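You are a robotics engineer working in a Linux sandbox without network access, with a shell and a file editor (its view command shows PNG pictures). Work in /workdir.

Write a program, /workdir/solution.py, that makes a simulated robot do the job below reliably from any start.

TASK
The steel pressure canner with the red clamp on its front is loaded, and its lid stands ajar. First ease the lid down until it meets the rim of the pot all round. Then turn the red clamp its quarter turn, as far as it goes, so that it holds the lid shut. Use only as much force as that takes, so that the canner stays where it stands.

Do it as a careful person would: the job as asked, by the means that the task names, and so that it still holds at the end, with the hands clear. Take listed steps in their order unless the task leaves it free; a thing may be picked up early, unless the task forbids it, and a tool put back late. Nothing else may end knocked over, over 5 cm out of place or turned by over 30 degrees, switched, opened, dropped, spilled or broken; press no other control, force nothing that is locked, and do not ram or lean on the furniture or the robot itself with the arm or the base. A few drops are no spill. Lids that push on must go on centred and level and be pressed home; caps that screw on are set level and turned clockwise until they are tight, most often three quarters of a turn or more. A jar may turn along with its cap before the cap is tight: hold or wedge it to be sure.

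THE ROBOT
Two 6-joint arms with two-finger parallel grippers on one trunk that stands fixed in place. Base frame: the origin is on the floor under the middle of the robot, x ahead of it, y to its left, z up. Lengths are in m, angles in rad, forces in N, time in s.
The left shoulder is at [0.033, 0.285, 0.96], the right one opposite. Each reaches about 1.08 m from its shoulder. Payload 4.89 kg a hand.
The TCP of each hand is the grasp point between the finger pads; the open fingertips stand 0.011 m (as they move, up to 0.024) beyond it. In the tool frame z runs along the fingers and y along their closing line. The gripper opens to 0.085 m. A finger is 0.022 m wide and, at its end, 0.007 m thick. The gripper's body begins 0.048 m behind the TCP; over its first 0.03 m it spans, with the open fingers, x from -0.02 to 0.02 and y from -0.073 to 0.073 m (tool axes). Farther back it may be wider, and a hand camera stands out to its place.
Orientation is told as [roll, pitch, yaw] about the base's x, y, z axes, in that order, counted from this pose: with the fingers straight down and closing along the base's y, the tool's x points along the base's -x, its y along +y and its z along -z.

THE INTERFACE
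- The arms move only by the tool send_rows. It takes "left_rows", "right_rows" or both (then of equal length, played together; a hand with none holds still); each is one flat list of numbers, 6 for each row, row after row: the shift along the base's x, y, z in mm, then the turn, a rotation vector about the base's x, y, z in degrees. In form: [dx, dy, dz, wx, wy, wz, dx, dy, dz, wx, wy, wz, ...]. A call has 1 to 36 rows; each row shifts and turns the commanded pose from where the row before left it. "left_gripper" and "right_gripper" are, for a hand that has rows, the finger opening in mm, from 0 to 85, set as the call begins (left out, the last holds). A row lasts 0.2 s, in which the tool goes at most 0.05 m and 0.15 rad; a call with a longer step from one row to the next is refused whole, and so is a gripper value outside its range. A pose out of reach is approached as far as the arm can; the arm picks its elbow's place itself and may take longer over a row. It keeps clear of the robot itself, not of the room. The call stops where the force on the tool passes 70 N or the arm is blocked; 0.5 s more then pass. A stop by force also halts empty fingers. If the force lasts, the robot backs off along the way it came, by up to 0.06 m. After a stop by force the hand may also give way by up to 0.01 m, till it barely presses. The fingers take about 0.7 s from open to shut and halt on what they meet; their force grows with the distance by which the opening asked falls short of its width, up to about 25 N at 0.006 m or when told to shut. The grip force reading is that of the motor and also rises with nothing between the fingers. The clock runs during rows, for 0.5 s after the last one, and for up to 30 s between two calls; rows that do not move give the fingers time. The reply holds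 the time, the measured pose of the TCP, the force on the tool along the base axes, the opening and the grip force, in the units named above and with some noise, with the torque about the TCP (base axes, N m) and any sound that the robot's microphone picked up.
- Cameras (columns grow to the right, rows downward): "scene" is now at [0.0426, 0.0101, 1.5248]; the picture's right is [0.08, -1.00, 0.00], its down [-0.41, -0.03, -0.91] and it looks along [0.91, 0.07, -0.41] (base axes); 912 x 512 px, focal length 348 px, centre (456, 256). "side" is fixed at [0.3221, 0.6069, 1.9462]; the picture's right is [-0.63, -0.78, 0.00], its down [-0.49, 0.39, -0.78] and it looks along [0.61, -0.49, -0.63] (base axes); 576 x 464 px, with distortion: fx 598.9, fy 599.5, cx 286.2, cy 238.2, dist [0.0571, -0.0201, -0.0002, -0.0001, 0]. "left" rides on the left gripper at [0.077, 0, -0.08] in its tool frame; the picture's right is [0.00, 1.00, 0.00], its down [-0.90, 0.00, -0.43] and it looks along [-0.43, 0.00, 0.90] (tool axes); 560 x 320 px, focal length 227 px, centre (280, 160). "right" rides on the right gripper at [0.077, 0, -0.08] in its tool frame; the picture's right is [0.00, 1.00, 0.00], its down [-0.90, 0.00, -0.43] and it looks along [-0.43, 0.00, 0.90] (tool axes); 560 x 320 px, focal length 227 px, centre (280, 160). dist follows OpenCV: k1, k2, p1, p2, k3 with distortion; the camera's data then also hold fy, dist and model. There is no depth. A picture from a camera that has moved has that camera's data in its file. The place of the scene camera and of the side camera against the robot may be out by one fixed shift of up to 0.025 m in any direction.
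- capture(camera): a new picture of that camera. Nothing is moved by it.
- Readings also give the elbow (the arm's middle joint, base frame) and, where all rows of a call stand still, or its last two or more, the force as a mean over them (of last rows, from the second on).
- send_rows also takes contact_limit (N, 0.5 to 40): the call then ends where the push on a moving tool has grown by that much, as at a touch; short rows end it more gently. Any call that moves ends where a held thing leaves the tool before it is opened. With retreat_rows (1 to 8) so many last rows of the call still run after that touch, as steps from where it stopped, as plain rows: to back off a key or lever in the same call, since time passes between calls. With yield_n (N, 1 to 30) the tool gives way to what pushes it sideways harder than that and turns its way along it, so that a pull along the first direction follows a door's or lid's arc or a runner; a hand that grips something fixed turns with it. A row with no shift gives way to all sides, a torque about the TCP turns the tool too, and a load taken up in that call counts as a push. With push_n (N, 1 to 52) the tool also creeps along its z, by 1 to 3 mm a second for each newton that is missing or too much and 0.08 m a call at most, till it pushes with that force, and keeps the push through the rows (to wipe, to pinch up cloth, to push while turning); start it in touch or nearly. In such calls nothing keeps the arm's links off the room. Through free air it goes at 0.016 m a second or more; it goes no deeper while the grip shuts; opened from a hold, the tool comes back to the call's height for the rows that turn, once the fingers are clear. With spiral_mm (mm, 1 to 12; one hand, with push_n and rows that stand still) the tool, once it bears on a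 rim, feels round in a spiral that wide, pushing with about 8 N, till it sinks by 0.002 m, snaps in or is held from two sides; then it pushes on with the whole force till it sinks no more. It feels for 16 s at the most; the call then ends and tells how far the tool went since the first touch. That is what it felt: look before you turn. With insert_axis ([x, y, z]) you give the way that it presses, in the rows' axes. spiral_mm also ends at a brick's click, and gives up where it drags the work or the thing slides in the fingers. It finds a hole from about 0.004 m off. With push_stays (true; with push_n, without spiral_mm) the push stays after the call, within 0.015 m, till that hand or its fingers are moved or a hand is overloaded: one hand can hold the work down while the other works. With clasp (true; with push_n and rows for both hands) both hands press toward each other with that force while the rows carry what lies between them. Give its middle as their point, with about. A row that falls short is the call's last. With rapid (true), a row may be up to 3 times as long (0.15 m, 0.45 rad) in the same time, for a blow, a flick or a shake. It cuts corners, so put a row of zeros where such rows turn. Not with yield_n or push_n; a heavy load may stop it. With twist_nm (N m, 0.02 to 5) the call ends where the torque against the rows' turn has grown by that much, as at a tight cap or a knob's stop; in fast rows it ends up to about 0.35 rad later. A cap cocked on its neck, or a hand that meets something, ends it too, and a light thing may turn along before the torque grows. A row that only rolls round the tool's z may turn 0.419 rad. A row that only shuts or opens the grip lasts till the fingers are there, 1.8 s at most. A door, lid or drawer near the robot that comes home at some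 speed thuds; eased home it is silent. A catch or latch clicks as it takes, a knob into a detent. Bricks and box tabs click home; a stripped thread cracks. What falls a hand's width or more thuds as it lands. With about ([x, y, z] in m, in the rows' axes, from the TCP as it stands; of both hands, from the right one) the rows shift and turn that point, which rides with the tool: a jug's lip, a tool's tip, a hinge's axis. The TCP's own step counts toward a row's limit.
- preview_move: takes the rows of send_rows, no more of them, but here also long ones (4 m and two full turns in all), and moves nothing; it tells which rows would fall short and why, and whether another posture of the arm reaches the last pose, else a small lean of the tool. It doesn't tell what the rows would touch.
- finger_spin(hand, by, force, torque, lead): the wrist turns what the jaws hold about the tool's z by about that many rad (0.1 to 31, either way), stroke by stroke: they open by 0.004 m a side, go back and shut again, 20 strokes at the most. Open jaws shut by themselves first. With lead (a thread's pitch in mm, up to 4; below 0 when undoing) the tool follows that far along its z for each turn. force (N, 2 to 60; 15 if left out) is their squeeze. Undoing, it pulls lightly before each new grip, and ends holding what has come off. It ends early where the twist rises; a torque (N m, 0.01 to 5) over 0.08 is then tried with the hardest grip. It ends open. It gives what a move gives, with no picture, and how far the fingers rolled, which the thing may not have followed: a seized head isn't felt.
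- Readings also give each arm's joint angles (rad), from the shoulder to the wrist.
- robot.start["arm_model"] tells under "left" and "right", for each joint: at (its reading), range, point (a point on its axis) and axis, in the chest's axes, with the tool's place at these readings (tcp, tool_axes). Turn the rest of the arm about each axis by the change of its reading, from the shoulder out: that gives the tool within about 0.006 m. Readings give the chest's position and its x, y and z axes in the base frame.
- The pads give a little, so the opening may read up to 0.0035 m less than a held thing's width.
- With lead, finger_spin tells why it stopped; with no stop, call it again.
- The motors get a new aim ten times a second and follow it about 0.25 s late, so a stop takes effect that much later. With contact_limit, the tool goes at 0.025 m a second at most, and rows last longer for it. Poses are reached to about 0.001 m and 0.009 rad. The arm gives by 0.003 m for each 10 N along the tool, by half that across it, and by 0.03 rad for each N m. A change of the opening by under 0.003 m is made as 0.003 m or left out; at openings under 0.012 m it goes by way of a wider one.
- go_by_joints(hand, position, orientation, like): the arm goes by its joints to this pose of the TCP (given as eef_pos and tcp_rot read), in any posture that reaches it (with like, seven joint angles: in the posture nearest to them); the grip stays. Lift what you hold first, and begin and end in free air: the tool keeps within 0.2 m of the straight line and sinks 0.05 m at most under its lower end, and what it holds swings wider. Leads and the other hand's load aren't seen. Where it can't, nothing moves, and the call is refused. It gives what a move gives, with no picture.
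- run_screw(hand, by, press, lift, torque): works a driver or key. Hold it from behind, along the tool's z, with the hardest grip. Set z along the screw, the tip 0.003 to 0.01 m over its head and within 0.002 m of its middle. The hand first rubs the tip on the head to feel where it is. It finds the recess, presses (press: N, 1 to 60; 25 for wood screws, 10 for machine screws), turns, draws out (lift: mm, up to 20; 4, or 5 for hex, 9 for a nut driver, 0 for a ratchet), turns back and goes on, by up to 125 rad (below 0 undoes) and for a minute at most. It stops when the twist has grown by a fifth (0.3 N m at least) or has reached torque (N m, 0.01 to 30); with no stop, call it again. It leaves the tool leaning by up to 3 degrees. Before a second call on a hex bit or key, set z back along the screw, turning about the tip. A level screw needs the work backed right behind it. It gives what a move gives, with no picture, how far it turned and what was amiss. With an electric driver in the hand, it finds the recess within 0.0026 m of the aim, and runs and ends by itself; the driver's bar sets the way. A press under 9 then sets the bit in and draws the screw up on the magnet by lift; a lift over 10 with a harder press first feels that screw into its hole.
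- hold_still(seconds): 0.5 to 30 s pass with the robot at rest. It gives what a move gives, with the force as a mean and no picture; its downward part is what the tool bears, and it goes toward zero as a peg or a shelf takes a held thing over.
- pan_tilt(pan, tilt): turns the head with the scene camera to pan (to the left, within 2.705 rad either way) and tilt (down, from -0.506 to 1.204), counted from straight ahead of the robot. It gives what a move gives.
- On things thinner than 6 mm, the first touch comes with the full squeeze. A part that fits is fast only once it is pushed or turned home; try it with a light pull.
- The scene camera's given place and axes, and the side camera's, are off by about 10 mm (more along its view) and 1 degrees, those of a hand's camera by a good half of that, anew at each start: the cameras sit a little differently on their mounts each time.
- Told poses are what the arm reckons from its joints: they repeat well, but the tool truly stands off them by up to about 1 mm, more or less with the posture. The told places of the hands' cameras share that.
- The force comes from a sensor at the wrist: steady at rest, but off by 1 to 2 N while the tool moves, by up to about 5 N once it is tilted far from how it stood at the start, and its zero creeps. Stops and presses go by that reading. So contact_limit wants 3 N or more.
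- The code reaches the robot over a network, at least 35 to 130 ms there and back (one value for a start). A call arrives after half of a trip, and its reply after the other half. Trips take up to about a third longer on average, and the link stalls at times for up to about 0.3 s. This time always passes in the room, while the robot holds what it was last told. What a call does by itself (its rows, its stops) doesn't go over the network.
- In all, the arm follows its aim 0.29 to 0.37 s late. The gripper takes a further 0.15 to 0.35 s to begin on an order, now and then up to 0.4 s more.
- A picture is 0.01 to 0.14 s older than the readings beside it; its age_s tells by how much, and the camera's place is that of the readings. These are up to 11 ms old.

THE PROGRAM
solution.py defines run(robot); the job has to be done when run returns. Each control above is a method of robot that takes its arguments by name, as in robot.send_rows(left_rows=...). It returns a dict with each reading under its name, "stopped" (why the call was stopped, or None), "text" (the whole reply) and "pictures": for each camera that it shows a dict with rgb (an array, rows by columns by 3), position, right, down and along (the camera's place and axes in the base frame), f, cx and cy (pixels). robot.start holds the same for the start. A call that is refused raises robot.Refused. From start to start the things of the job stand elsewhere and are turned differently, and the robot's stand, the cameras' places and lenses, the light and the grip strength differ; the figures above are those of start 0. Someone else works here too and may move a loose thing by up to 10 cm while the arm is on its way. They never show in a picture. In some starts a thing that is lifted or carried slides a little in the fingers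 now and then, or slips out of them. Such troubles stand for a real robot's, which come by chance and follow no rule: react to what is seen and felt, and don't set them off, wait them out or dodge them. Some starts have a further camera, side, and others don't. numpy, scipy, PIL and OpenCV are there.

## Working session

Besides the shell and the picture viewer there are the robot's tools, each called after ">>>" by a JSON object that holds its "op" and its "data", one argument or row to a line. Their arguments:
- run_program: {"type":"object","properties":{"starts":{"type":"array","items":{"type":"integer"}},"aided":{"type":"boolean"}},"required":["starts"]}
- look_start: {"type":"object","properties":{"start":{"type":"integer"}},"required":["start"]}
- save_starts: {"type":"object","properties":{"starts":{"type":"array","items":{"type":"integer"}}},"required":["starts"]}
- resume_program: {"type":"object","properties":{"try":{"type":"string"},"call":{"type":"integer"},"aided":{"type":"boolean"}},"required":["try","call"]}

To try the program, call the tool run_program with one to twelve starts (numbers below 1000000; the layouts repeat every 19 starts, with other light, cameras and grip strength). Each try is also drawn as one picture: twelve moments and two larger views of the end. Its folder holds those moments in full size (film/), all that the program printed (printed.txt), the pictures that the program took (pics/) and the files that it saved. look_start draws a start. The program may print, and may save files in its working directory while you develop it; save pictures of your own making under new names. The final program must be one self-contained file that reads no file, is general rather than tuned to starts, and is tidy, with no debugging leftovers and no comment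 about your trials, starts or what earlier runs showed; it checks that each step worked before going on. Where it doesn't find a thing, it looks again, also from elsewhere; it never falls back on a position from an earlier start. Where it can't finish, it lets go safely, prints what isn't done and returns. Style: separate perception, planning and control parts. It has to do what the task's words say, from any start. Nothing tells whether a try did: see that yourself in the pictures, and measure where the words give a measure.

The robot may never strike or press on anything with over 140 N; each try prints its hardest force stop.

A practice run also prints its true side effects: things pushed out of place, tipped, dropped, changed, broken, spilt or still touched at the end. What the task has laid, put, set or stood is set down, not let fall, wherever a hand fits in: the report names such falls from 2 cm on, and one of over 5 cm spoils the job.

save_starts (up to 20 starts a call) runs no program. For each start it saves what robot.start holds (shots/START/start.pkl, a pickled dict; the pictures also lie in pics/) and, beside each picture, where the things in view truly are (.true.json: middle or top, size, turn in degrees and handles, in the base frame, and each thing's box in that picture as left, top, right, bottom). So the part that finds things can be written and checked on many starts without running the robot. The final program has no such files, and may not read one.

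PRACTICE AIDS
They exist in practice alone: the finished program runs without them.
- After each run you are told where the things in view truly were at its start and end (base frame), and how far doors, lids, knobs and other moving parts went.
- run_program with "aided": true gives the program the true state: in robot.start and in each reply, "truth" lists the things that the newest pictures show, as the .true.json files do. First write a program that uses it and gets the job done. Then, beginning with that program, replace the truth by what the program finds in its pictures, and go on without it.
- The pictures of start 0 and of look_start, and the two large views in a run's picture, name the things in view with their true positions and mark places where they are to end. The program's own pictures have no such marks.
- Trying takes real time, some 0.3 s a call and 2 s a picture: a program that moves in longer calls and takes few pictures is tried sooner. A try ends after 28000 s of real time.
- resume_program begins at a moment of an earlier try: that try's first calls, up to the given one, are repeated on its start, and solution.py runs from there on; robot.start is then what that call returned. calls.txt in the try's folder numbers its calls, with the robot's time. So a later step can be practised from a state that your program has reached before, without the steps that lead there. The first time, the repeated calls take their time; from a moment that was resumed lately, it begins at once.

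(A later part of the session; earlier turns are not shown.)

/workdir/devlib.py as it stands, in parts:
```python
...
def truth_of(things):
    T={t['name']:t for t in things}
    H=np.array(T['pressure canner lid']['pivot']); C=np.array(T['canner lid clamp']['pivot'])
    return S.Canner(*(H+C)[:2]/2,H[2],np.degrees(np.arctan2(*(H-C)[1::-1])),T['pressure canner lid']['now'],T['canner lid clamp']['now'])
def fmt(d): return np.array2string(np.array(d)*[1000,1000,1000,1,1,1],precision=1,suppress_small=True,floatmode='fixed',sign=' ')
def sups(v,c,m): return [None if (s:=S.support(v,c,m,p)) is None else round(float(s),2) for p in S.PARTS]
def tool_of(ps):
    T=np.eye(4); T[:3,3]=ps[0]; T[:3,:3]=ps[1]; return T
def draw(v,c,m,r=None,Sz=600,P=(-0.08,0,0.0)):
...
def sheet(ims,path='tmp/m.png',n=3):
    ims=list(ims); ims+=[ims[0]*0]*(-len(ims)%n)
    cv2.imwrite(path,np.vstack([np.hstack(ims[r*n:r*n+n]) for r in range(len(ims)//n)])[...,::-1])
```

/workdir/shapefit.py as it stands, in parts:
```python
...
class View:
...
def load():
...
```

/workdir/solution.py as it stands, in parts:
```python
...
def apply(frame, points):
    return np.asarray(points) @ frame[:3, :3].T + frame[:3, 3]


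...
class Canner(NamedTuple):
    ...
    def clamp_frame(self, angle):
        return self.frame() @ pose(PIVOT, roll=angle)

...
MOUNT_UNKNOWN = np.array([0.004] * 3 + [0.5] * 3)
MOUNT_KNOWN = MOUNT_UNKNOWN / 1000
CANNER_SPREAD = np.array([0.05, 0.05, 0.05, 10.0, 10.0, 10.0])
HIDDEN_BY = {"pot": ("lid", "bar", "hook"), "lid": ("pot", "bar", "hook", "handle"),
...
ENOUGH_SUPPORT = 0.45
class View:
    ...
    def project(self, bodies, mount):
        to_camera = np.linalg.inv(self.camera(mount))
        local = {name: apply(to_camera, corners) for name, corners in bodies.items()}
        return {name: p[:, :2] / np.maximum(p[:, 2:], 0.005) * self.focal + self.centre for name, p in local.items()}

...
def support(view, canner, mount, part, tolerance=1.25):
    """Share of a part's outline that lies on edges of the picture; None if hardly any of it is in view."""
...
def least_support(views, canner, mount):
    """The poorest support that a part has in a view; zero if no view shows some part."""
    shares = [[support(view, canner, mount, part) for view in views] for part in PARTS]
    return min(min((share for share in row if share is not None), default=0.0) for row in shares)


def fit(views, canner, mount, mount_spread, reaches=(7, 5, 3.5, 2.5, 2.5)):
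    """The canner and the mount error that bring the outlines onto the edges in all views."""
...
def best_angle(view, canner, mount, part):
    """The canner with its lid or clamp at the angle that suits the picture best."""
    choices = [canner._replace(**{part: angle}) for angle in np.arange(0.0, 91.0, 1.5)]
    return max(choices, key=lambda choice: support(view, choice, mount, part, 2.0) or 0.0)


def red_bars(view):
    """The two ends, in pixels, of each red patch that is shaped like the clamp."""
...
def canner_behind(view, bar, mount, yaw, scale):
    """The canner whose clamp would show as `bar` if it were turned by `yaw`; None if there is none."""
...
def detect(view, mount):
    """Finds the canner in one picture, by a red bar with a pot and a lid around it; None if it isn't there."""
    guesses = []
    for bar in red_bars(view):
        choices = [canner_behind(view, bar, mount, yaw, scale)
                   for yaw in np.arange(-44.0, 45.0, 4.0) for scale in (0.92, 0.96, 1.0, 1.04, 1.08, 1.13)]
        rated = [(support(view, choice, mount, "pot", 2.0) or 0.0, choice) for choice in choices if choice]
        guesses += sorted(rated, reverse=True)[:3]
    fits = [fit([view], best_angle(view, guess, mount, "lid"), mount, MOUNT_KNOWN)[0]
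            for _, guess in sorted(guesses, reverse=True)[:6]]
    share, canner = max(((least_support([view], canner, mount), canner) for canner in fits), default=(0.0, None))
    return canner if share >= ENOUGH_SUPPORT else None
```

```bash
cd /workdir && cat devlib.py t_scene.py kin.py lib_ex.py; ls runs runs/*
```

```text
import pickle, json, glob, numpy as np, cv2, time
import solution as S
def truth_of(things):
    T={t['name']:t for t in things}
    H=np.array(T['pressure canner lid']['pivot']); C=np.array(T['canner lid clamp']['pivot'])
    return S.Canner(*(H+C)[:2]/2,H[2],np.degrees(np.arctan2(*(H-C)[1::-1])),T['pressure canner lid']['now'],T['canner lid clamp']['now'])
def fmt(d): return np.array2string(np.array(d)*[1000,1000,1000,1,1,1],precision=1,suppress_small=True,floatmode='fixed',sign=' ')
def sups(v,c,m): return [None if (s:=S.support(v,c,m,p)) is None else round(float(s),2) for p in S.PARTS]
def tool_of(ps):
    T=np.eye(4); T[:3,3]=ps[0]; T[:3,:3]=ps[1]; return T
def draw(v,c,m,r=None,Sz=600,P=(-0.08,0,0.0)):
    px=v.project({'a':S.apply(c.frame(),[P])},m)['a'][0]
    if r is None: r=0.2*v.focal/np.linalg.norm(v.frame[:3,3]-S.apply(c.frame(),P))
    k=Sz/(2*r); M=np.array([[k,0,Sz/2-k*px[0]],[0,k,Sz/2-k*px[1]]])
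    im=cv2.warpAffine(np.uint8(v.image),M,(Sz,Sz),flags=cv2.INTER_CUBIC); im=(255*(im/255.)**0.75).astype(np.uint8)
    ol,pix=S.trace_outlines(v,c,m,2.5)
    for o in ol:
        e=o.misfit(pix); pts=o.found+e[:,None]*o.normals
        for p,ee,st in zip(pts,e,o.strength):
            cv2.circle(im,tuple(np.round((p*k+M[:,2])*8).astype(int)),10,(0,255,0) if abs(ee)<1 and st>S.FAINT_EDGE else (255,0,255),-1,cv2.LINE_AA,3)
    return im
def sheet(ims,path='tmp/m.png',n=3):
    ims=list(ims); ims+=[ims[0]*0]*(-len(ims)%n)
    cv2.imwrite(path,np.vstack([np.hstack(ims[r*n:r*n+n]) for r in range(len(ims)//n)])[...,::-1])
from devlib import *
import sys, os
for i in sorted(int(x) for x in os.listdir('shots')):
    if len(sys.argv)>1 and i<int(sys.argv[1]): continue
    s=pickle.load(open(f'shots/{i}/start.pkl','rb')); tr=truth_of(json.load(open(f'shots/{i}/pics/000_scene.true.json'))['things'])
    v=S.View(s['pictures']['scene']); t=time.time(); c=S.detect(v,S.NO_MOUNT_ERROR)
    print(i,len(S.red_bars(v)),'%.1fs'%(time.time()-t),None if c is None else (fmt(np.array(c)-tr),sups(v,c,S.NO_MOUNT_ERROR)),flush=True)
import numpy as np, pickle
from scipy.spatial.transform import Rotation as Rot
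from scipy.optimize import least_squares
class Kin:
    def __init__(s, start, hand):
        m=start['arm_model'][hand]; s.m=m
        s.at=np.array(m['at']); s.pt=np.array(m['point']); s.ax=np.array(m['axis']); s.rng=np.array(m['range'])
        s.chest=np.array(start['chest position']); s.tcp=np.array(m['tcp']); s.R0=np.array(m['tool_axes']).T
        s.idx=[0,1,3,4,5,6]
    def fk(s,q,pts=False):
        R=np.eye(3); t=np.zeros(3); P=[]
        for i in s.idx:
            P.append(R@s.pt[i]+t+s.chest)
            r=Rot.from_rotvec(s.ax[i]/np.linalg.norm(s.ax[i])*(q[i]-s.at[i])).as_matrix()
            t=R@(s.pt[i]-r@s.pt[i])+t; R=R@r
        if pts: return P
        return R@s.tcp+t+s.chest, R@s.R0
    def ik(s,p,R,q0):
        def f(x):
            q=np.zeros(7); q[s.idx]=x
            a,b=s.fk(q)
            return np.r_[a-p,0.3*Rot.from_matrix(b@R.T).as_rotvec()]
        x0=np.clip(np.array(q0)[s.idx],s.rng[s.idx,0]+1e-3,s.rng[s.idx,1]-1e-3)
        r=least_squares(f,x0,bounds=(s.rng[s.idx,0],s.rng[s.idx,1]))
        q=np.zeros(7); q[s.idx]=r.x
        return q, np.linalg.norm(r.fun)
    def all(s,p,R,n=30):
        rg=np.random.default_rng(0); out=[]
        for k in range(n):
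            q0=rg.uniform(s.rng[:,0],s.rng[:,1]); q0[0]=rg.uniform(-.5,.5)
            q,e=s.ik(p,R,q0)
            if e<1e-4 and not any(np.abs(q-o).max()<0.02 for o in out): out.append(q)
        return out
def tool(yaw,pitch,roll):
    # z forward (yaw left, pitch down), roll 0: camera below
    B=np.array([[0,0,1],[0,1,0],[-1,0,0]],float)
    return Rot.from_euler('ZYX',[yaw,pitch,roll],degrees=True).as_matrix()@B
if __name__=='__main__':
    s=pickle.load(open('shots/0/start.pkl','rb'))
    np.set_printoptions(precision=2,suppress=True,linewidth=150)
    for hand in ['left','right']:
      k=Kin(s,hand)
      for name,p,o in [('clamp',(0.84,0.105,1.145),(0,0,90)),('clamp-',(0.84,0.105,1.145),(0,0,-90)),('clampend',(0.84,0.14,1.18),(0,0,0)),('clampend top',(0.84,0.14,1.18),(0,0,180)),
                     ('handle35',(0.976,0.14,1.338),(0,0,90)),('handle35 p20',(0.976,0.14,1.338),(0,20,90)),('handle35 p-10',(0.976,0.14,1.338),(0,-10,90)),('handle0',(0.92,0.14,1.23),(0,25,90)),('handle0',(0.92,0.14,1.23),(0,45,90)),
                     ('look',(0.65,0.14,1.2),(0,0,180)),('look',(0.65,0.14,1.2),(0,0,0)),('look',(0.65,0.14,1.25),(0,30,0))]:
        print(hand,name,p,o)
        for q in k.all(np.array(p),tool(*o),14): print('    ',q,'elbow',k.fk(q,True)[2],'w1',k.fk(q,True)[3])
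import numpy as np, pickle
from scipy.spatial.transform import Rotation as Rot
DOWN=np.diag([-1.,1,-1])
def tool(yaw,pitch,roll):
    B=np.array([[0,0,1],[0,1,0],[-1,0,0]],float)
    return Rot.from_euler('ZYX',[yaw,pitch,roll],degrees=True).as_matrix()@B
class Arm:
    def __init__(s,robot,hand='left'):
        s.r=robot; s.h=hand; s.last=robot.start; s.n=0; s.log=[]
    def pose(s):
        return np.array(s.last[s.h+'_eef_pos']), Rot.from_euler('xyz',s.last[s.h+'_tcp_rot']).as_matrix()@DOWN
    def show(s,tag):
        l=s.last; h=s.h
        tr=[t.get('now',t['centre']) for t in l.get('truth',[]) if t['name'] in ('pressure canner lid','canner lid clamp','pressure canner')] if 'truth' in l else ''
        print(tag,l['clock'],l[h+'_eef_pos'],l[h+'_tcp_rot'],'F',l[h+'_wrist_force'],'T',l[h+'_wrist_torque'],'w',l[h+'_gripper_width'],l[h+'_grasp_force'],l['stopped'],tr,[x for x in l['text'].split('\n') if not x.startswith(('left','right','chest','head','clock'))])
    def rows(s,rows,grip=None,tag='',**kw):
        a={s.h+'_rows':[float(x) for x in np.ravel(rows)]}
        if grip is not None: a[s.h+'_gripper']=grip
        s.last=s.r.send_rows(**a,**kw); s.show(tag); return s.last
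    def goto(s,p,R,step=0.035,rstep=0.12,grip=None,tag='goto',**kw):
        for it in range(3):
            p0,R0=s.pose(); d=np.array(p)-p0; w=Rot.from_matrix(R@R0.T).as_rotvec()
            n=int(max(1,np.ceil(np.linalg.norm(d)/step),np.ceil(np.linalg.norm(w)/rstep)))
            row=np.r_[d/n*1000,np.degrees(w)/n]
            s.rows([row]*min(n,34)+[np.zeros(6)],grip,tag,**kw)
            if n<=34 or s.last['stopped']: break
    def shot(s,cam=None):
        cam=cam or s.h
        r=s.r.capture(camera=cam); s.last=r if s.h+'_eef_pos' in r else s.last
        s.log.append((cam,r['pictures'][cam],r.get('truth'),s.pose()))
        return r
    def save(s): pickle.dump(s.log,open('log.pkl','wb'))
runs:
002_start2
003_start2
004_start2
005_start0
005_start1
005_start3

runs/002_start2:
calls.txt
film
film.png
log.pkl
pics
printed.txt
solution.py

runs/003_start2:
calls.txt
film
film.png
log.pkl
pics
printed.txt
solution.py

runs/004_start2:
calls.txt
film
film.png
log.pkl
pics
printed.txt
solution.py

runs/005_start0:
calls.txt
film
film.png
log.pkl
pics
printed.txt
solution.py

runs/005_start1:
calls.txt
film
film.png
log.pkl
pics
printed.txt
solution.py

runs/005_start3:
calls.txt
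film
film.png
log.pkl
pics
printed.txt
solution.py
```

```bash
cd /workdir && cat runs/005_start0/solution.py; echo ------; cat runs/005_start0/printed.txt | cut -c1-330
```

```text
import numpy as np, pickle
from scipy.spatial.transform import Rotation as Rot
DOWN=np.diag([-1.,1,-1])
def tool(yaw,pitch,roll):
    B=np.array([[0,0,1],[0,1,0],[-1,0,0]],float)
    return Rot.from_euler('ZYX',[yaw,pitch,roll],degrees=True).as_matrix()@B
class Arm:
    def __init__(s,robot,hand='left'):
        s.r=robot; s.h=hand; s.last=robot.start; s.n=0; s.log=[]
    def pose(s):
        return np.array(s.last[s.h+'_eef_pos']), Rot.from_euler('xyz',s.last[s.h+'_tcp_rot']).as_matrix()@DOWN
    def show(s,tag):
        l=s.last; h=s.h
        tr=[t.get('now',t['centre']) for t in l.get('truth',[]) if t['name'] in ('pressure canner lid','canner lid clamp','pressure canner')] if 'truth' in l else ''
        print(tag,l['clock'],l[h+'_eef_pos'],l[h+'_tcp_rot'],'F',l[h+'_wrist_force'],'T',l[h+'_wrist_torque'],'w',l[h+'_gripper_width'],l[h+'_grasp_force'],l['stopped'],tr,[x for x in l['text'].split('\n') if not x.startswith(('left','right','chest','head','clock'))])
    def rows(s,rows,grip=None,tag='',**kw):
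        a={s.h+'_rows':[float(x) for x in np.ravel(rows)]}
        if grip is not None: a[s.h+'_gripper']=grip
        s.last=s.r.send_rows(**a,**kw); s.show(tag); return s.last
    def goto(s,p,R,step=0.035,rstep=0.12,grip=None,tag='goto',**kw):
        for it in range(3):
            p0,R0=s.pose(); d=np.array(p)-p0; w=Rot.from_matrix(R@R0.T).as_rotvec()
            n=int(max(1,np.ceil(np.linalg.norm(d)/step),np.ceil(np.linalg.norm(w)/rstep)))
            row=np.r_[d/n*1000,np.degrees(w)/n]
            s.rows([row]*min(n,34)+[np.zeros(6)],grip,tag,**kw)
            if n<=34 or s.last['stopped']: break
    def shot(s,cam=None):
        cam=cam or s.h
        r=s.r.capture(camera=cam); s.last=r if s.h+'_eef_pos' in r else s.last
        s.log.append((cam,r['pictures'][cam],r.get('truth'),s.pose()))
        return r
    def save(s): pickle.dump(s.log,open('log.pkl','wb'))
def run(robot):
    a=Arm(robot)
    T={t['name']:t for t in robot.start['truth']}
    L=T['pressure canner lid']; H=np.array(L['pivot']); C=np.array(T['canner lid clamp']['pivot'])
    yaw=np.degrees(np.arctan2(H[1]-C[1],H[0]-C[0])); Z=Rot.from_euler('z',yaw,degrees=True).as_matrix(); A=L['now']
    def lid(ang,r,h,y=0):
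        t=np.radians(ang); return H+Z@(r*np.array([-np.cos(t),0,np.sin(t)])+h*np.array([np.sin(t),0,np.cos(t)])+[0,y,0])
    def rel(x,y,z): return C+Z@np.array([x,y,z])
    for p,o in [((-0.22,0,0.14),(0,30,0)),((-0.11,0.05,0.11),(-10,25,0)),((-0.12,-0.03,0.14),(0,15,60)),((-0.12,0.0,0.14),(5,15,-60)),((-0.12,0,0.24),(0,45,0))]:
        a.goto(rel(*p),tool(yaw+o[0],o[1],o[2])); a.shot()
    a.goto(lid(A,0.34,0.016),tool(yaw,A-5,0),grip=36); a.shot()
    a.goto(lid(A,0.295,0.014),tool(yaw,A-5,0),step=0.005,contact_limit=4); a.shot()
    a.rows([np.zeros(6)]*6,grip=0,tag='pinch'); a.shot()
    a.rows([np.zeros(6)]*6,grip=36,tag='open')
    a.goto(lid(A,0.34,0.016),tool(yaw,A-5,0))
    a.goto(lid(A,0.32,0.06),tool(yaw,28,0))
    a.goto(lid(A,0.262,0.045),tool(yaw,28,0))
    a.goto(lid(27,0.262,0.028),tool(yaw,28,0),step=0.004)
    for ang in [22,20,19,18,17,16,15,14,13,12]:
        a.goto(lid(ang,0.262,0.028),tool(yaw,28,0),step=0.002,tag='a%d'%ang)
        r=a.rows([np.zeros(6)]*12,tag='wait')
        extra=[x for x in r['text'].split('\n') if not x.startswith(('left','right','chest','head','clock'))]
        print(extra, [k for k in r if not k.startswith(('left','right','chest','head','clock'))])
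        if [t for t in r['truth'] if t['name']=='pressure canner lid'][0]['now']<1: break
    a.goto(rel(-0.11,0,0.11),tool(yaw,30,0),grip=85); a.shot()
    a.save()
------
goto 3.3 [0.6309, 0.1666, 1.2849] [-0.004, -1.045, 0.048] F [1.9, 1.0, 1.5] T [-0.2, 0.3, -0.1] w 0.0851 0.1 None [33.1, 90.0, [0.988, 0.182, 1.053]] []
goto 5.0 [0.7391, 0.222, 1.2547] [-0.004, -1.135, -0.129] F [1.5, 0.5, 1.7] T [-0.07, 0.29, -0.1] w 0.0851 0.0 None [33.1, 90.0, [0.988, 0.182, 1.053]] []
goto 7.7 [0.7324, 0.1408, 1.285] [1.274, -0.499, -1.384] F [2.3, 1.3, 1.2] T [-0.16, 0.23, -0.2] w 0.0851 0.1 None [33.1, 90.0, [0.988, 0.182, 1.053]] []
goto 12.2 [0.7311, 0.1717, 1.2855] [-1.267, -0.505, 1.553] F [2.2, 0.9, 1.2] T [-0.16, 0.22, -0.08] w 0.0851 0.2 None [33.1, 90.0, [0.988, 0.182, 1.053]] []
goto 15.4 [0.731, 0.1706, 1.3842] [-0.009, -0.784, 0.047] F [2.2, 0.8, 1.2] T [-0.14, 0.31, -0.07] w 0.0851 0.1 None [33.1, 90.0, [0.988, 0.182, 1.053]] []
goto 17.1 [0.8549, 0.176, 1.3942] [0.014, -1.079, 0.031] F [2.4, 0.6, 2.2] T [-0.15, 0.41, -0.04] w 0.0355 0.0 None [33.1, 90.0, [0.988, 0.182, 1.053]] []
goto 20.0 [0.892, 0.178, 1.3683] [-0.003, -1.079, 0.047] F [2.0, 1.1, 1.8] T [-0.19, 0.34, -0.12] w 0.0355 0.0 None [33.1, 90.0, [0.988, 0.182, 1.053]] []
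pinch 22.6 [0.892, 0.1781, 1.3683] [-0.003, -1.079, 0.047] F [1.9, 1.0, 1.8] T [-0.18, 0.32, -0.1] w 0.0 19.9 None [33.1, 90.0, [0.988, 0.182, 1.053]] []
open 25.1 [0.892, 0.1781, 1.3683] [-0.003, -1.079, 0.047] F [2.2, 1.3, 1.7] T [-0.2, 0.34, -0.15] w 0.0359 0.1 None [33.1, 90.0, [0.988, 0.182, 1.053]] []
goto 26.3 [0.8556, 0.1759, 1.3941] [-0.005, -1.084, 0.047] F [2.5, 1.0, 1.1] T [-0.16, 0.29, -0.13] w 0.0359 0.1 None [33.1, 90.0, [0.988, 0.182, 1.053]] []
goto 27.6 [0.8964, 0.1783, 1.4194] [-0.005, -1.082, 0.047] F [3.3, 0.9, 2.0] T [-0.17, 0.45, -0.08] w 0.0359 0.0 None [33.1, 90.0, [0.988, 0.182, 1.053]] []
goto 28.9 [0.9354, 0.1789, 1.3761] [-0.005, -1.082, 0.047] F [2.5, 1.2, 1.7] T [-0.21, 0.38, -0.13] w 0.0359 0.1 None [33.1, 90.0, [0.988, 0.182, 1.053]] []
goto 32.1 [0.9105, 0.1793, 1.3395] [-0.005, -1.084, 0.047] F [2.3, 0.6, 1.7] T [-0.15, 0.34, -0.05] w 0.0359 0.0 None [30.3, 90.0, [0.988, 0.182, 1.053]] []
a22 35.4 [0.8984, 0.1786, 1.3192] [0.013, -1.084, 0.03] F [2.7, 0.7, 1.9] T [-0.15, 0.38, -0.07] w 0.0359 0.0 None [24.7, 90.0, [0.988, 0.182, 1.053]] []
wait 38.5 [0.8985, 0.1786, 1.3192] [0.014, -1.082, 0.03] F [2.6, 0.7, 1.9] T [-0.15, 0.37, -0.08] w 0.0359 0.2 None [24.7, 90.0, [0.988, 0.182, 1.053]] []
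[] ['stopped', 'text', 'truth', 'pictures']
a20 40.3 [0.8945, 0.1777, 1.3106] [-0.005, -1.075, 0.047] F [2.3, 0.7, 1.5] T [-0.13, 0.31, -0.06] w 0.0359 0.1 None [22.4, 90.0, [0.988, 0.182, 1.053]] []
wait 43.4 [0.8945, 0.1777, 1.3106] [-0.005, -1.075, 0.047] F [2.0, 0.7, 1.7] T [-0.13, 0.31, -0.05] w 0.0359 0.1 None [22.4, 90.0, [0.988, 0.182, 1.053]] []
[] ['stopped', 'text', 'truth', 'pictures']
a19 44.8 [0.8924, 0.1776, 1.3068] [-0.005, -1.084, 0.047] F [2.1, 0.8, 1.1] T [-0.16, 0.25, -0.07] w 0.0359 0.0 None [21.4, 90.0, [0.988, 0.182, 1.053]] []
wait 47.9 [0.8924, 0.1777, 1.3067] [-0.005, -1.084, 0.047] F [2.0, 0.4, 1.2] T [-0.13, 0.25, -0.02] w 0.0359 0.1 None [21.4, 90.0, [0.988, 0.182, 1.053]] []
[] ['stopped', 'text', 'truth', 'pictures']
a18 49.4 [0.8909, 0.1776, 1.3026] [-0.005, -1.084, 0.047] F [2.3, 0.9, 2.1] T [-0.14, 0.39, -0.08] w 0.0359 0.0 None [20.4, 90.0, [0.988, 0.182, 1.053]] []
wait 52.4 [0.8909, 0.1776, 1.3025] [-0.005, -1.084, 0.047] F [2.4, 0.7, 2.2] T [-0.14, 0.41, -0.06] w 0.0359 0.0 None [20.4, 90.0, [0.988, 0.182, 1.053]] []
[] ['stopped', 'text', 'truth', 'pictures']
a17 53.9 [0.8891, 0.1775, 1.2983] [0.014, -1.084, 0.031] F [2.4, 0.5, 2.3] T [-0.15, 0.43, -0.02] w 0.0359 0.2 None [19.3, 90.0, [0.988, 0.182, 1.053]] []
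wait 57.0 [0.8891, 0.1775, 1.2982] [0.014, -1.084, 0.031] F [2.1, 0.6, 2.4] T [-0.16, 0.42, -0.03] w 0.0359 0.0 None [19.3, 90.0, [0.988, 0.182, 1.053]] []
[] ['stopped', 'text', 'truth', 'pictures']
a16 58.4 [0.8867, 0.1774, 1.294] [-0.002, -1.079, 0.045] F [2.1, 1.2, 2.0] T [-0.19, 0.39, -0.14] w 0.0359 0.1 None [18.2, 90.0, [0.988, 0.182, 1.053]] []
wait 61.5 [0.8867, 0.1774, 1.2939] [-0.002, -1.079, 0.045] F [1.8, 1.1, 2.3] T [-0.18, 0.41, -0.12] w 0.0359 0.1 None [18.2, 90.0, [0.988, 0.182, 1.053]] []
[] ['stopped', 'text', 'truth', 'pictures']
a15 63.0 [0.886, 0.1776, 1.2903] [-0.002, -1.079, 0.045] F [2.4, 1.0, 2.0] T [-0.18, 0.4, -0.1] w 0.0359 0.1 None [17.3, 90.0, [0.988, 0.182, 1.053]] []
wait 66.0 [0.886, 0.1776, 1.2904] [-0.002, -1.079, 0.045] F [2.4, 0.8, 2.1] T [-0.16, 0.42, -0.08] w 0.0359 0.0 None [17.3, 90.0, [0.988, 0.182, 1.053]] []
[] ['stopped', 'text', 'truth', 'pictures']
a14 67.5 [0.8834, 0.1775, 1.2854] [-0.002, -1.087, 0.045] F [2.0, 1.3, 1.5] T [-0.21, 0.29, -0.14] w 0.0359 0.0 None [13.2, 90.0, [0.988, 0.182, 1.053]] []
wait 70.5 [0.8835, 0.1775, 1.2854] [-0.002, -1.087, 0.045] F [2.4, 1.1, 1.4] T [-0.2, 0.32, -0.11] w 0.0359 0.1 None [-0.0, 90.0, [0.988, 0.182, 1.053]] ['heard: thud']
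['heard: thud'] ['stopped', 'text', 'heard', 'truth', 'pictures']
goto 72.4 [0.7411, 0.1714, 1.2552] [0.0, -1.044, 0.04] F [2.5, 1.4, 1.2] T [-0.2, 0.3, -0.16] w 0.0851 0.1 None [-0.0, 90.0, [0.988, 0.182, 1.053]] []
```

View /workdir/shots/19/pics/000_scene.png

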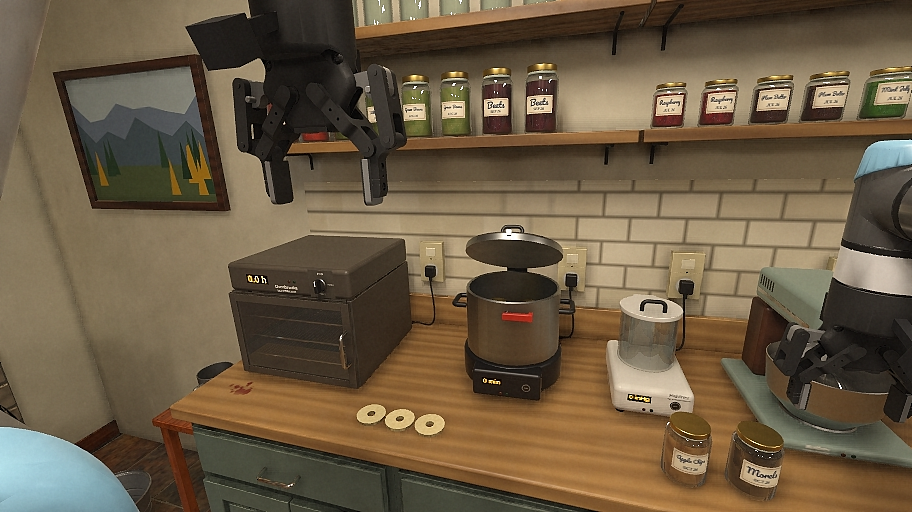

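```bash
cd /workdir && cat > t19.py <<'EOF'
from devlib import *
i=19
s=pickle.load(open(f'shots/{i}/start.pkl','rb')); tr=truth_of(json.load(open(f'shots/{i}/pics/000_scene.true.json'))['things'])
print(tr)
v=S.View(s['pictures']['scene']); m=S.NO_MOUNT_ERROR
bars=S.red_bars(v)
for b in bars: print(b.ravel().round(1))
print(v.project({'a':S.apply(tr.clamp_frame(90),[(-.004,0,-.0095),(-.004,0,.0605)])},m))
guesses=[]
for bar in bars:
    choices = [S.canner_behind(v, bar, m, yaw, scale) for yaw in np.arange(-44.0, 45.0, 4.0) for scale in (0.92, 0.96, 1.0, 1.04, 1.08, 1.13)]
    rated = [(S.support(v, c, m, "pot", 2.0) or 0.0, c) for c in choices if c]
    guesses += sorted(rated, reverse=True)[:3]
ims=[]
for r,g in sorted(guesses,reverse=True)[:6]:
    g=S.best_angle(v,g,m,'lid'); c=S.fit([v],g,m,S.MOUNT_KNOWN)[0]
    print(round(r,2),fmt(np.array(g)-tr),fmt(np.array(c)-tr),sups(v,c,m))
    ims.append(draw(v,c,m,Sz=500))
sheet(ims)
EOF
python t19.py
```

```text
Canner(x=np.float64(0.991), y=np.float64(0.182), z=np.float64(1.195), yaw=np.float64(2.4540316745270774), lid=33.1, clamp=90.0)
[532.5 317.  501.5 317. ]
[325.5 136.  302.5 136. ]
[681.5 120.  654.5 120. ]
[114.  427.7  79.5 448.9]
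{'a': array([[495.34263926, 317.83446685],
       [526.07782814, 321.22689296]])}
0.64 [ 28.3 -15.6  -8.5  -2.5  -0.1  -8.0] [30.9 -5.5 -8.6  2.1  0.3 -4.0] [0.42, 0.85, 0.8]
0.55 [ 34.5  -4.6 -11.7   1.5   1.4  -6.1] [31.1 -5.3 -8.8  2.1  0.4 -3.8] [0.4, 0.86, 0.79]
0.5 [ 2.2 -9.9  4.1  1.5 -1.6 -6.1] [30.1 -5.6 -8.1  2.0  0.2 -3.7] [0.42, 0.84, 0.82]
0.43 [  99.6  560.4  401.8    5.5    8.9    0.0] [ 102.4  565.1  399.6    5.9   11.1    1.2] [0.45, 0.22, 0.57]
0.41 [107.5 528.3 401.9 -10.5  35.9   0.1] [107.7 526.6 400.0  -9.2  38.6   0.3] [0.42, 0.25, 0.57]
0.39 [104.2 553.5 401.9   1.5 -27.1   0.1] [ 65.7 533.1 397.4   3.1 -26.8  -2.2] [0.49, 0.2, 0.54]
```

View /workdir/tmp/m.png

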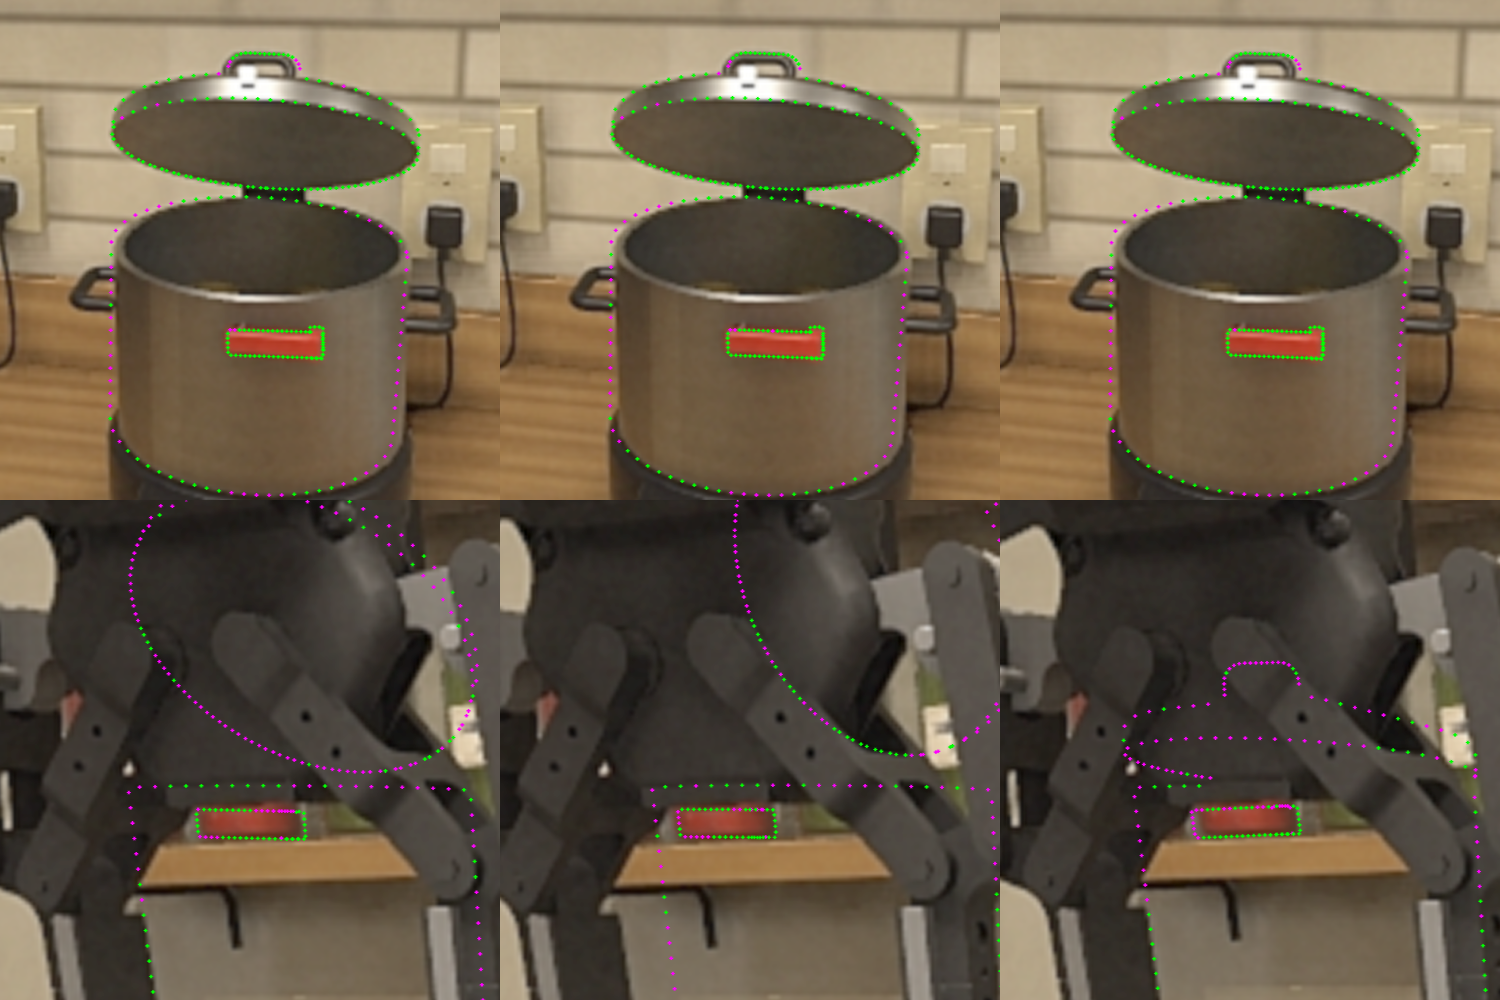

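```bash
cd /workdir && python - <<'EOF'
s=open('solution.py').read()
old=s[s.index('    fits = [fit([view], best_angle'):]
new='''    fits = [fit([view], best_angle(view, guess, mount, "lid"), mount, MOUNT_TILTED)
            for _, guess in sorted(guesses, reverse=True)[:6]]
    share, canner = max(((least_support([view], *found), found[0]) for found in fits), default=(0.0, None))
    return canner if share >= ENOUGH_SUPPORT else None
'''
s=s.replace(old,new)
s=s.replace("MOUNT_KNOWN = MOUNT_UNKNOWN / 1000\n","MOUNT_TILTED = np.array([1e-6] * 3 + [1.0] * 3)\nMOUNT_KNOWN = MOUNT_UNKNOWN / 1000\n")
open('solution.py','w').write(s)
EOF
cat > t_scene.py <<'EOF'
from devlib import *
import sys, os
from multiprocessing import Pool
def one(i):
    s=pickle.load(open(f'shots/{i}/start.pkl','rb')); tr=truth_of(json.load(open(f'shots/{i}/pics/000_scene.true.json'))['things'])
    v=S.View(s['pictures']['scene']); t=time.time(); c=S.detect(v,S.NO_MOUNT_ERROR); t=time.time()-t
    if c is None: return f'{i} None'
    c2,m=S.fit([v],c,S.NO_MOUNT_ERROR,S.MOUNT_TILTED)
    return f"{i} {len(S.red_bars(v))} {t:.1f}s {fmt(np.array(c)-tr)} {sups(v,c2,m)} {m[3:].round(1)}"
if __name__=='__main__':
    ids=[i for i in sorted(int(x) for x in os.listdir('shots')) if len(sys.argv)<2 or i>=int(sys.argv[1])]
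    with Pool(4) as p:
        for r in p.imap(one,ids): print(r,flush=True)
EOF
nproc; OMP_NUM_THREADS=1 python t_scene.py
```

```text
2
0 2 1.8s [-6.9 -2.6 -4.6 -0.0 -0.1 -0.8] [0.79, 0.91, 0.89] [-0.8  0.3 -0.3]
1 2 1.7s [38.0 13.5 -7.0 -0.1  0.1 -1.4] [0.78, 0.45, 0.64] [-0.1  0.1  1.3]
2 4 1.5s [-19.5  23.1  11.3   0.6  -0.1  -0.9] [0.79, 0.88, 0.85] [-0.3  0.2 -0.1]
3 4 1.9s [-16.1   2.3  -9.2   0.3   0.5  -3.5] [0.78, 0.89, 0.79] [-0.6  0.3  0.8]
4 2 1.7s [-30.6  -4.3   9.1  -0.3  -0.1  -0.2] [0.76, 0.89, 0.88] [-0.5  0.2 -0.2]
5 4 1.0s [  5.8 -36.7  -3.9  -0.9   0.0  -0.6] [0.76, 0.86, 0.91] [ 0.3 -0.1 -0.1]
6 4 2.3s [-19.3 -17.5  -1.0   0.4   0.0  -0.4] [0.79, 0.86, 0.79] [ 0.  -0.  -0.3]
7 4 2.2s [-6.3  2.1 11.5 -0.5  0.0 -1.1] [0.77, 0.9, 0.89] [ 1.  -0.3  0.2]
8 4 1.8s [ 5.6 16.4 -2.4  0.2 -0.2  1.2] [0.81, 0.92, 0.78] [ 0.2 -0.1 -0.1]
9 3 1.5s [-16.1 -10.8  -4.7  -0.1   0.2  -1.4] [0.76, 0.89, 0.87] [ 0.5 -0.2  0.5]
10 5 1.8s [-21.1   7.2  -2.9   0.1   0.1  -1.5] [0.79, 0.83, 0.94] [-0.3  0.1  0. ]
11 2 1.6s [ -1.4 -29.4   1.5  -0.6  -0.0  -0.6] [0.83, 0.89, 0.88] [-1.   0.3 -0. ]
12 4 2.0s [ 12.1 -23.1  10.4   0.0  -0.2   0.2] [0.76, 0.9, 0.89] [ 0.1 -0.  -0.5]
13 2 1.3s [-16.1 -24.0 -12.5  -0.4   0.3  -1.3] [0.84, 0.87, 0.83] [ 0.2 -0.1  0.5]
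14 3 1.8s [ 19.8 -28.5  -7.0  -0.4   0.2  -2.3] [0.79, 0.78, 0.85] [ 0.  -0.   0.1]
15 3 1.6s [ 9.7  5.4 -4.4  0.1  0.0 -1.2] [0.75, 0.93, 0.87] [ 0.2 -0.1  0.8]
16 2 1.2s [17.0 -6.7 -5.4 -0.4  0.2 -0.1] [0.79, 0.82, 0.8] [ 0.1 -0.1  0.1]
17 4 1.8s [ 17.5 -26.6   0.2  -0.6  -0.2  -0.2] [0.77, 0.89, 0.91] [-1.   0.4 -0.5]
18 3 1.2s [25.0  4.6 -0.6  0.3  0.1 -0.9] [0.77, 0.87, 0.88] [-0.1  0.   0.8]
19 4 1.1s [29.4  2.6 -0.9  0.4  0.1 -2.5] [0.78, 0.92, 0.87] [ 1.5 -0.5  0.7]
```

```bash
cd /workdir && cat > t_hand.py <<'EOF'
from devlib import *
for run,st in [('005_start0',0),('005_start1',1),('005_start3',3)]:
    log=pickle.load(open(f'runs/{run}/log.pkl','rb'))
    s=pickle.load(open(f'shots/{st}/start.pkl','rb'))
    tr=truth_of(log[0][2])
    c=S.detect(S.View(s['pictures']['scene']),S.NO_MOUNT_ERROR); print(run,'scene',fmt(np.array(c)-tr))
    views=[S.View(l[1],tool_of(l[3])) for l in log[:5]]
    m=S.NO_MOUNT_ERROR
    for k,v in enumerate(views):
        t=time.time(); d=S.detect(v,m)
        print('  detect',k,'%.1fs'%(time.time()-t),None if d is None else fmt(np.array(d)-tr))
    c=S.detect(views[0],m)
    for k in range(1,6):
        t=time.time(); c,m=S.fit(views[:k],c,S.NO_MOUNT_ERROR,S.MOUNT_UNKNOWN,reaches=(12,8,5,3.5,2.5,2.5))
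        print('  fit',k,'%.1fs'%(time.time()-t),fmt(np.array(c)-tr),fmt(m),[sups(v,c,m) for v in views[:k]])
    ims=[draw(v,c,m,Sz=600) for v in views]
    v=S.View(log[-1][1],tool_of(log[-1][3])); tr2=truth_of(log[-1][2])
    c2=S.best_angle(v,c,m,'lid'); c2,_=S.fit([v],c2,m,S.MOUNT_KNOWN); print('  last',fmt(np.array(c2)-tr2),sups(v,c2,m))
    ims.append(draw(v,c2,m)); sheet(ims,f'tmp/h{st}.png')
EOF
python t_hand.py
```

```text
005_start0 scene [-6.9 -2.6 -4.6 -0.0 -0.1 -0.8]
  detect 0 0.4s [ 3.3 -2.1  0.8 -0.6 -0.2  0.1]
  detect 1 0.4s [ 4.3 -1.5 -0.4 -0.2 -0.0  0.3]
  detect 2 0.4s [ 3.3 -3.8  0.7 -0.5 -0.1  0.4]
  detect 3 0.4s [ 2.8  3.4 -1.2  0.3 -0.0  0.2]
  detect 4 0.4s [ 3.2 -0.8 -0.9 -0.4 -0.1 -0.2]
  fit 1 0.0s [ 3.4 -1.7  1.3 -0.5 -0.2  0.3] [-0.0 -0.0 -0.0  0.1  0.0  0.4] [[0.89, 0.86, 0.91]]
  fit 2 0.1s [ 4.7 -2.3 -0.0 -0.3 -0.1  0.3] [-0.2  0.2  0.7  0.1 -0.0  0.5] [[0.87, 0.86, 0.89], [0.8, 0.85, 0.89]]
  fit 3 0.1s [ 3.0  0.3 -0.5  0.0 -0.1  0.3] [-0.2 -0.6 -0.9  0.2  0.3  0.5] [[0.89, 0.87, 0.87], [0.8, 0.83, 0.89], [0.77, 0.86, 0.89]]
  fit 4 0.1s [ 1.1  0.9 -0.1  0.2 -0.1  0.3] [-0.8 -0.2 -2.6  0.1  0.4  0.5] [[0.89, 0.86, 0.86], [0.8, 0.81, 0.89], [0.79, 0.86, 0.89], [0.75, 0.87, 0.85]]
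  fit 5 0.1s [ 0.9  0.9 -0.1  0.1 -0.1  0.2] [-0.7 -0.1 -2.7  0.1  0.4  0.5] [[0.89, 0.87, 0.87], [0.8, 0.8, 0.89], [0.79, 0.87, 0.89], [0.76, 0.87, 0.85], [0.81, 0.9, 0.92]]
  last [ 0.3  1.0  0.3  0.0 -0.1  0.6] [0.83, 0.77, 0.9]
005_start1 scene [38.0 13.5 -7.0 -0.1  0.1 -1.4]
  detect 0 0.8s [-2.1 -0.0 -2.0 -0.0 -0.1  0.0]
  detect 1 0.5s [-1.9  0.1 -2.1  0.2 -0.1  0.5]
  detect 2 0.4s [-2.0  0.0 -3.1 -0.4 -0.0  0.2]
  detect 3 0.8s [-0.6  1.0  0.5  0.6 -0.0  0.1]
  detect 4 0.4s [-2.3 -0.4 -1.4  0.1  0.0  0.1]
  fit 1 0.0s [-1.9 -0.2 -1.4 -0.1 -0.1  0.3] [ 0.0 -0.0 -0.0 -0.1 -0.0  0.5] [[0.81, 0.86, 0.95]]
  fit 2 0.1s [-2.3 -0.0 -1.9  0.1 -0.1  0.4] [ 0.1 -0.1 -0.3 -0.2 -0.0  0.6] [[0.83, 0.87, 0.94], [0.77, 0.87, 0.88]]
  fit 3 0.1s [-1.3  1.8  0.2  0.0 -0.0  0.3] [ 2.6  2.0  0.2 -0.2 -0.1  0.5] [[0.82, 0.87, 0.94], [0.76, 0.87, 0.87], [0.74, 0.88, 0.87]]
  fit 4 0.1s [ 0.1  1.3 -0.1  0.0 -0.0  0.3] [ 2.5  1.8  1.6 -0.2 -0.1  0.5] [[0.82, 0.86, 0.92], [0.76, 0.86, 0.87], [0.75, 0.87, 0.86], [0.78, 0.88, 0.82]]
  fit 5 0.1s [ 0.5  1.3 -0.2 -0.0 -0.0  0.3] [ 2.6  1.6  1.9 -0.2 -0.1  0.5] [[0.82, 0.86, 0.93], [0.76, 0.87, 0.86], [0.74, 0.88, 0.87], [0.78, 0.88, 0.82], [0.77, 0.89, 0.94]]
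  last [ 0.7  1.2 -0.3 -0.0  0.3  0.0] [0.85, 0.82, 0.89]
005_start3 scene [-16.1   2.3  -9.2   0.3   0.5  -3.5]
  detect 0 0.4s [-1.9  0.9 -1.4  0.0 -0.3  0.7]
  detect 1 0.8s [-0.9  1.1 -3.4  0.1 -0.1  0.2]
  detect 2 0.5s [ 0.1  2.4 -0.8 -0.2 -0.0  0.2]
  detect 3 0.4s [-0.7 -2.1 -3.3  0.3 -0.0  0.3]
  detect 4 0.4s [-2.2  0.1 -2.2 -0.2 -0.0  0.3]
  fit 1 0.0s [-1.9  0.5 -1.1 -0.1 -0.3  0.9] [ 0.0 -0.0  0.0 -0.3 -0.0  0.1] [[0.85, 0.85, 0.9]]
  fit 2 0.1s [-0.4  0.3 -2.0  0.2 -0.1  0.4] [-1.4  0.7  0.8 -0.4  0.1  0.3] [[0.81, 0.86, 0.88], [0.77, 0.85, 0.92]]
  fit 3 0.1s [ 0.9 -0.7  0.8 -0.1 -0.1  0.3] [-0.9  3.5  2.2 -0.4 -0.1  0.3] [[0.81, 0.86, 0.88], [0.77, 0.85, 0.92], [0.78, 0.87, 0.88]]
  fit 4 0.1s [ 0.7 -0.7  0.6  0.1 -0.1  0.3] [-1.7  3.4  2.2 -0.5  0.0  0.3] [[0.82, 0.86, 0.88], [0.77, 0.85, 0.91], [0.77, 0.87, 0.86], [0.76, 0.86, 0.86]]
  fit 5 0.1s [ 0.6 -0.7  0.5  0.1 -0.1  0.3] [-1.8  3.4  2.1 -0.5  0.1  0.3] [[0.82, 0.86, 0.88], [0.77, 0.85, 0.9], [0.79, 0.86, 0.86], [0.76, 0.86, 0.86], [0.76, 0.87, 0.95]]
  last [ 0.6 -0.9  0.5 -0.1 -0.0  0.3] [0.79, 0.61, 0.91]
```

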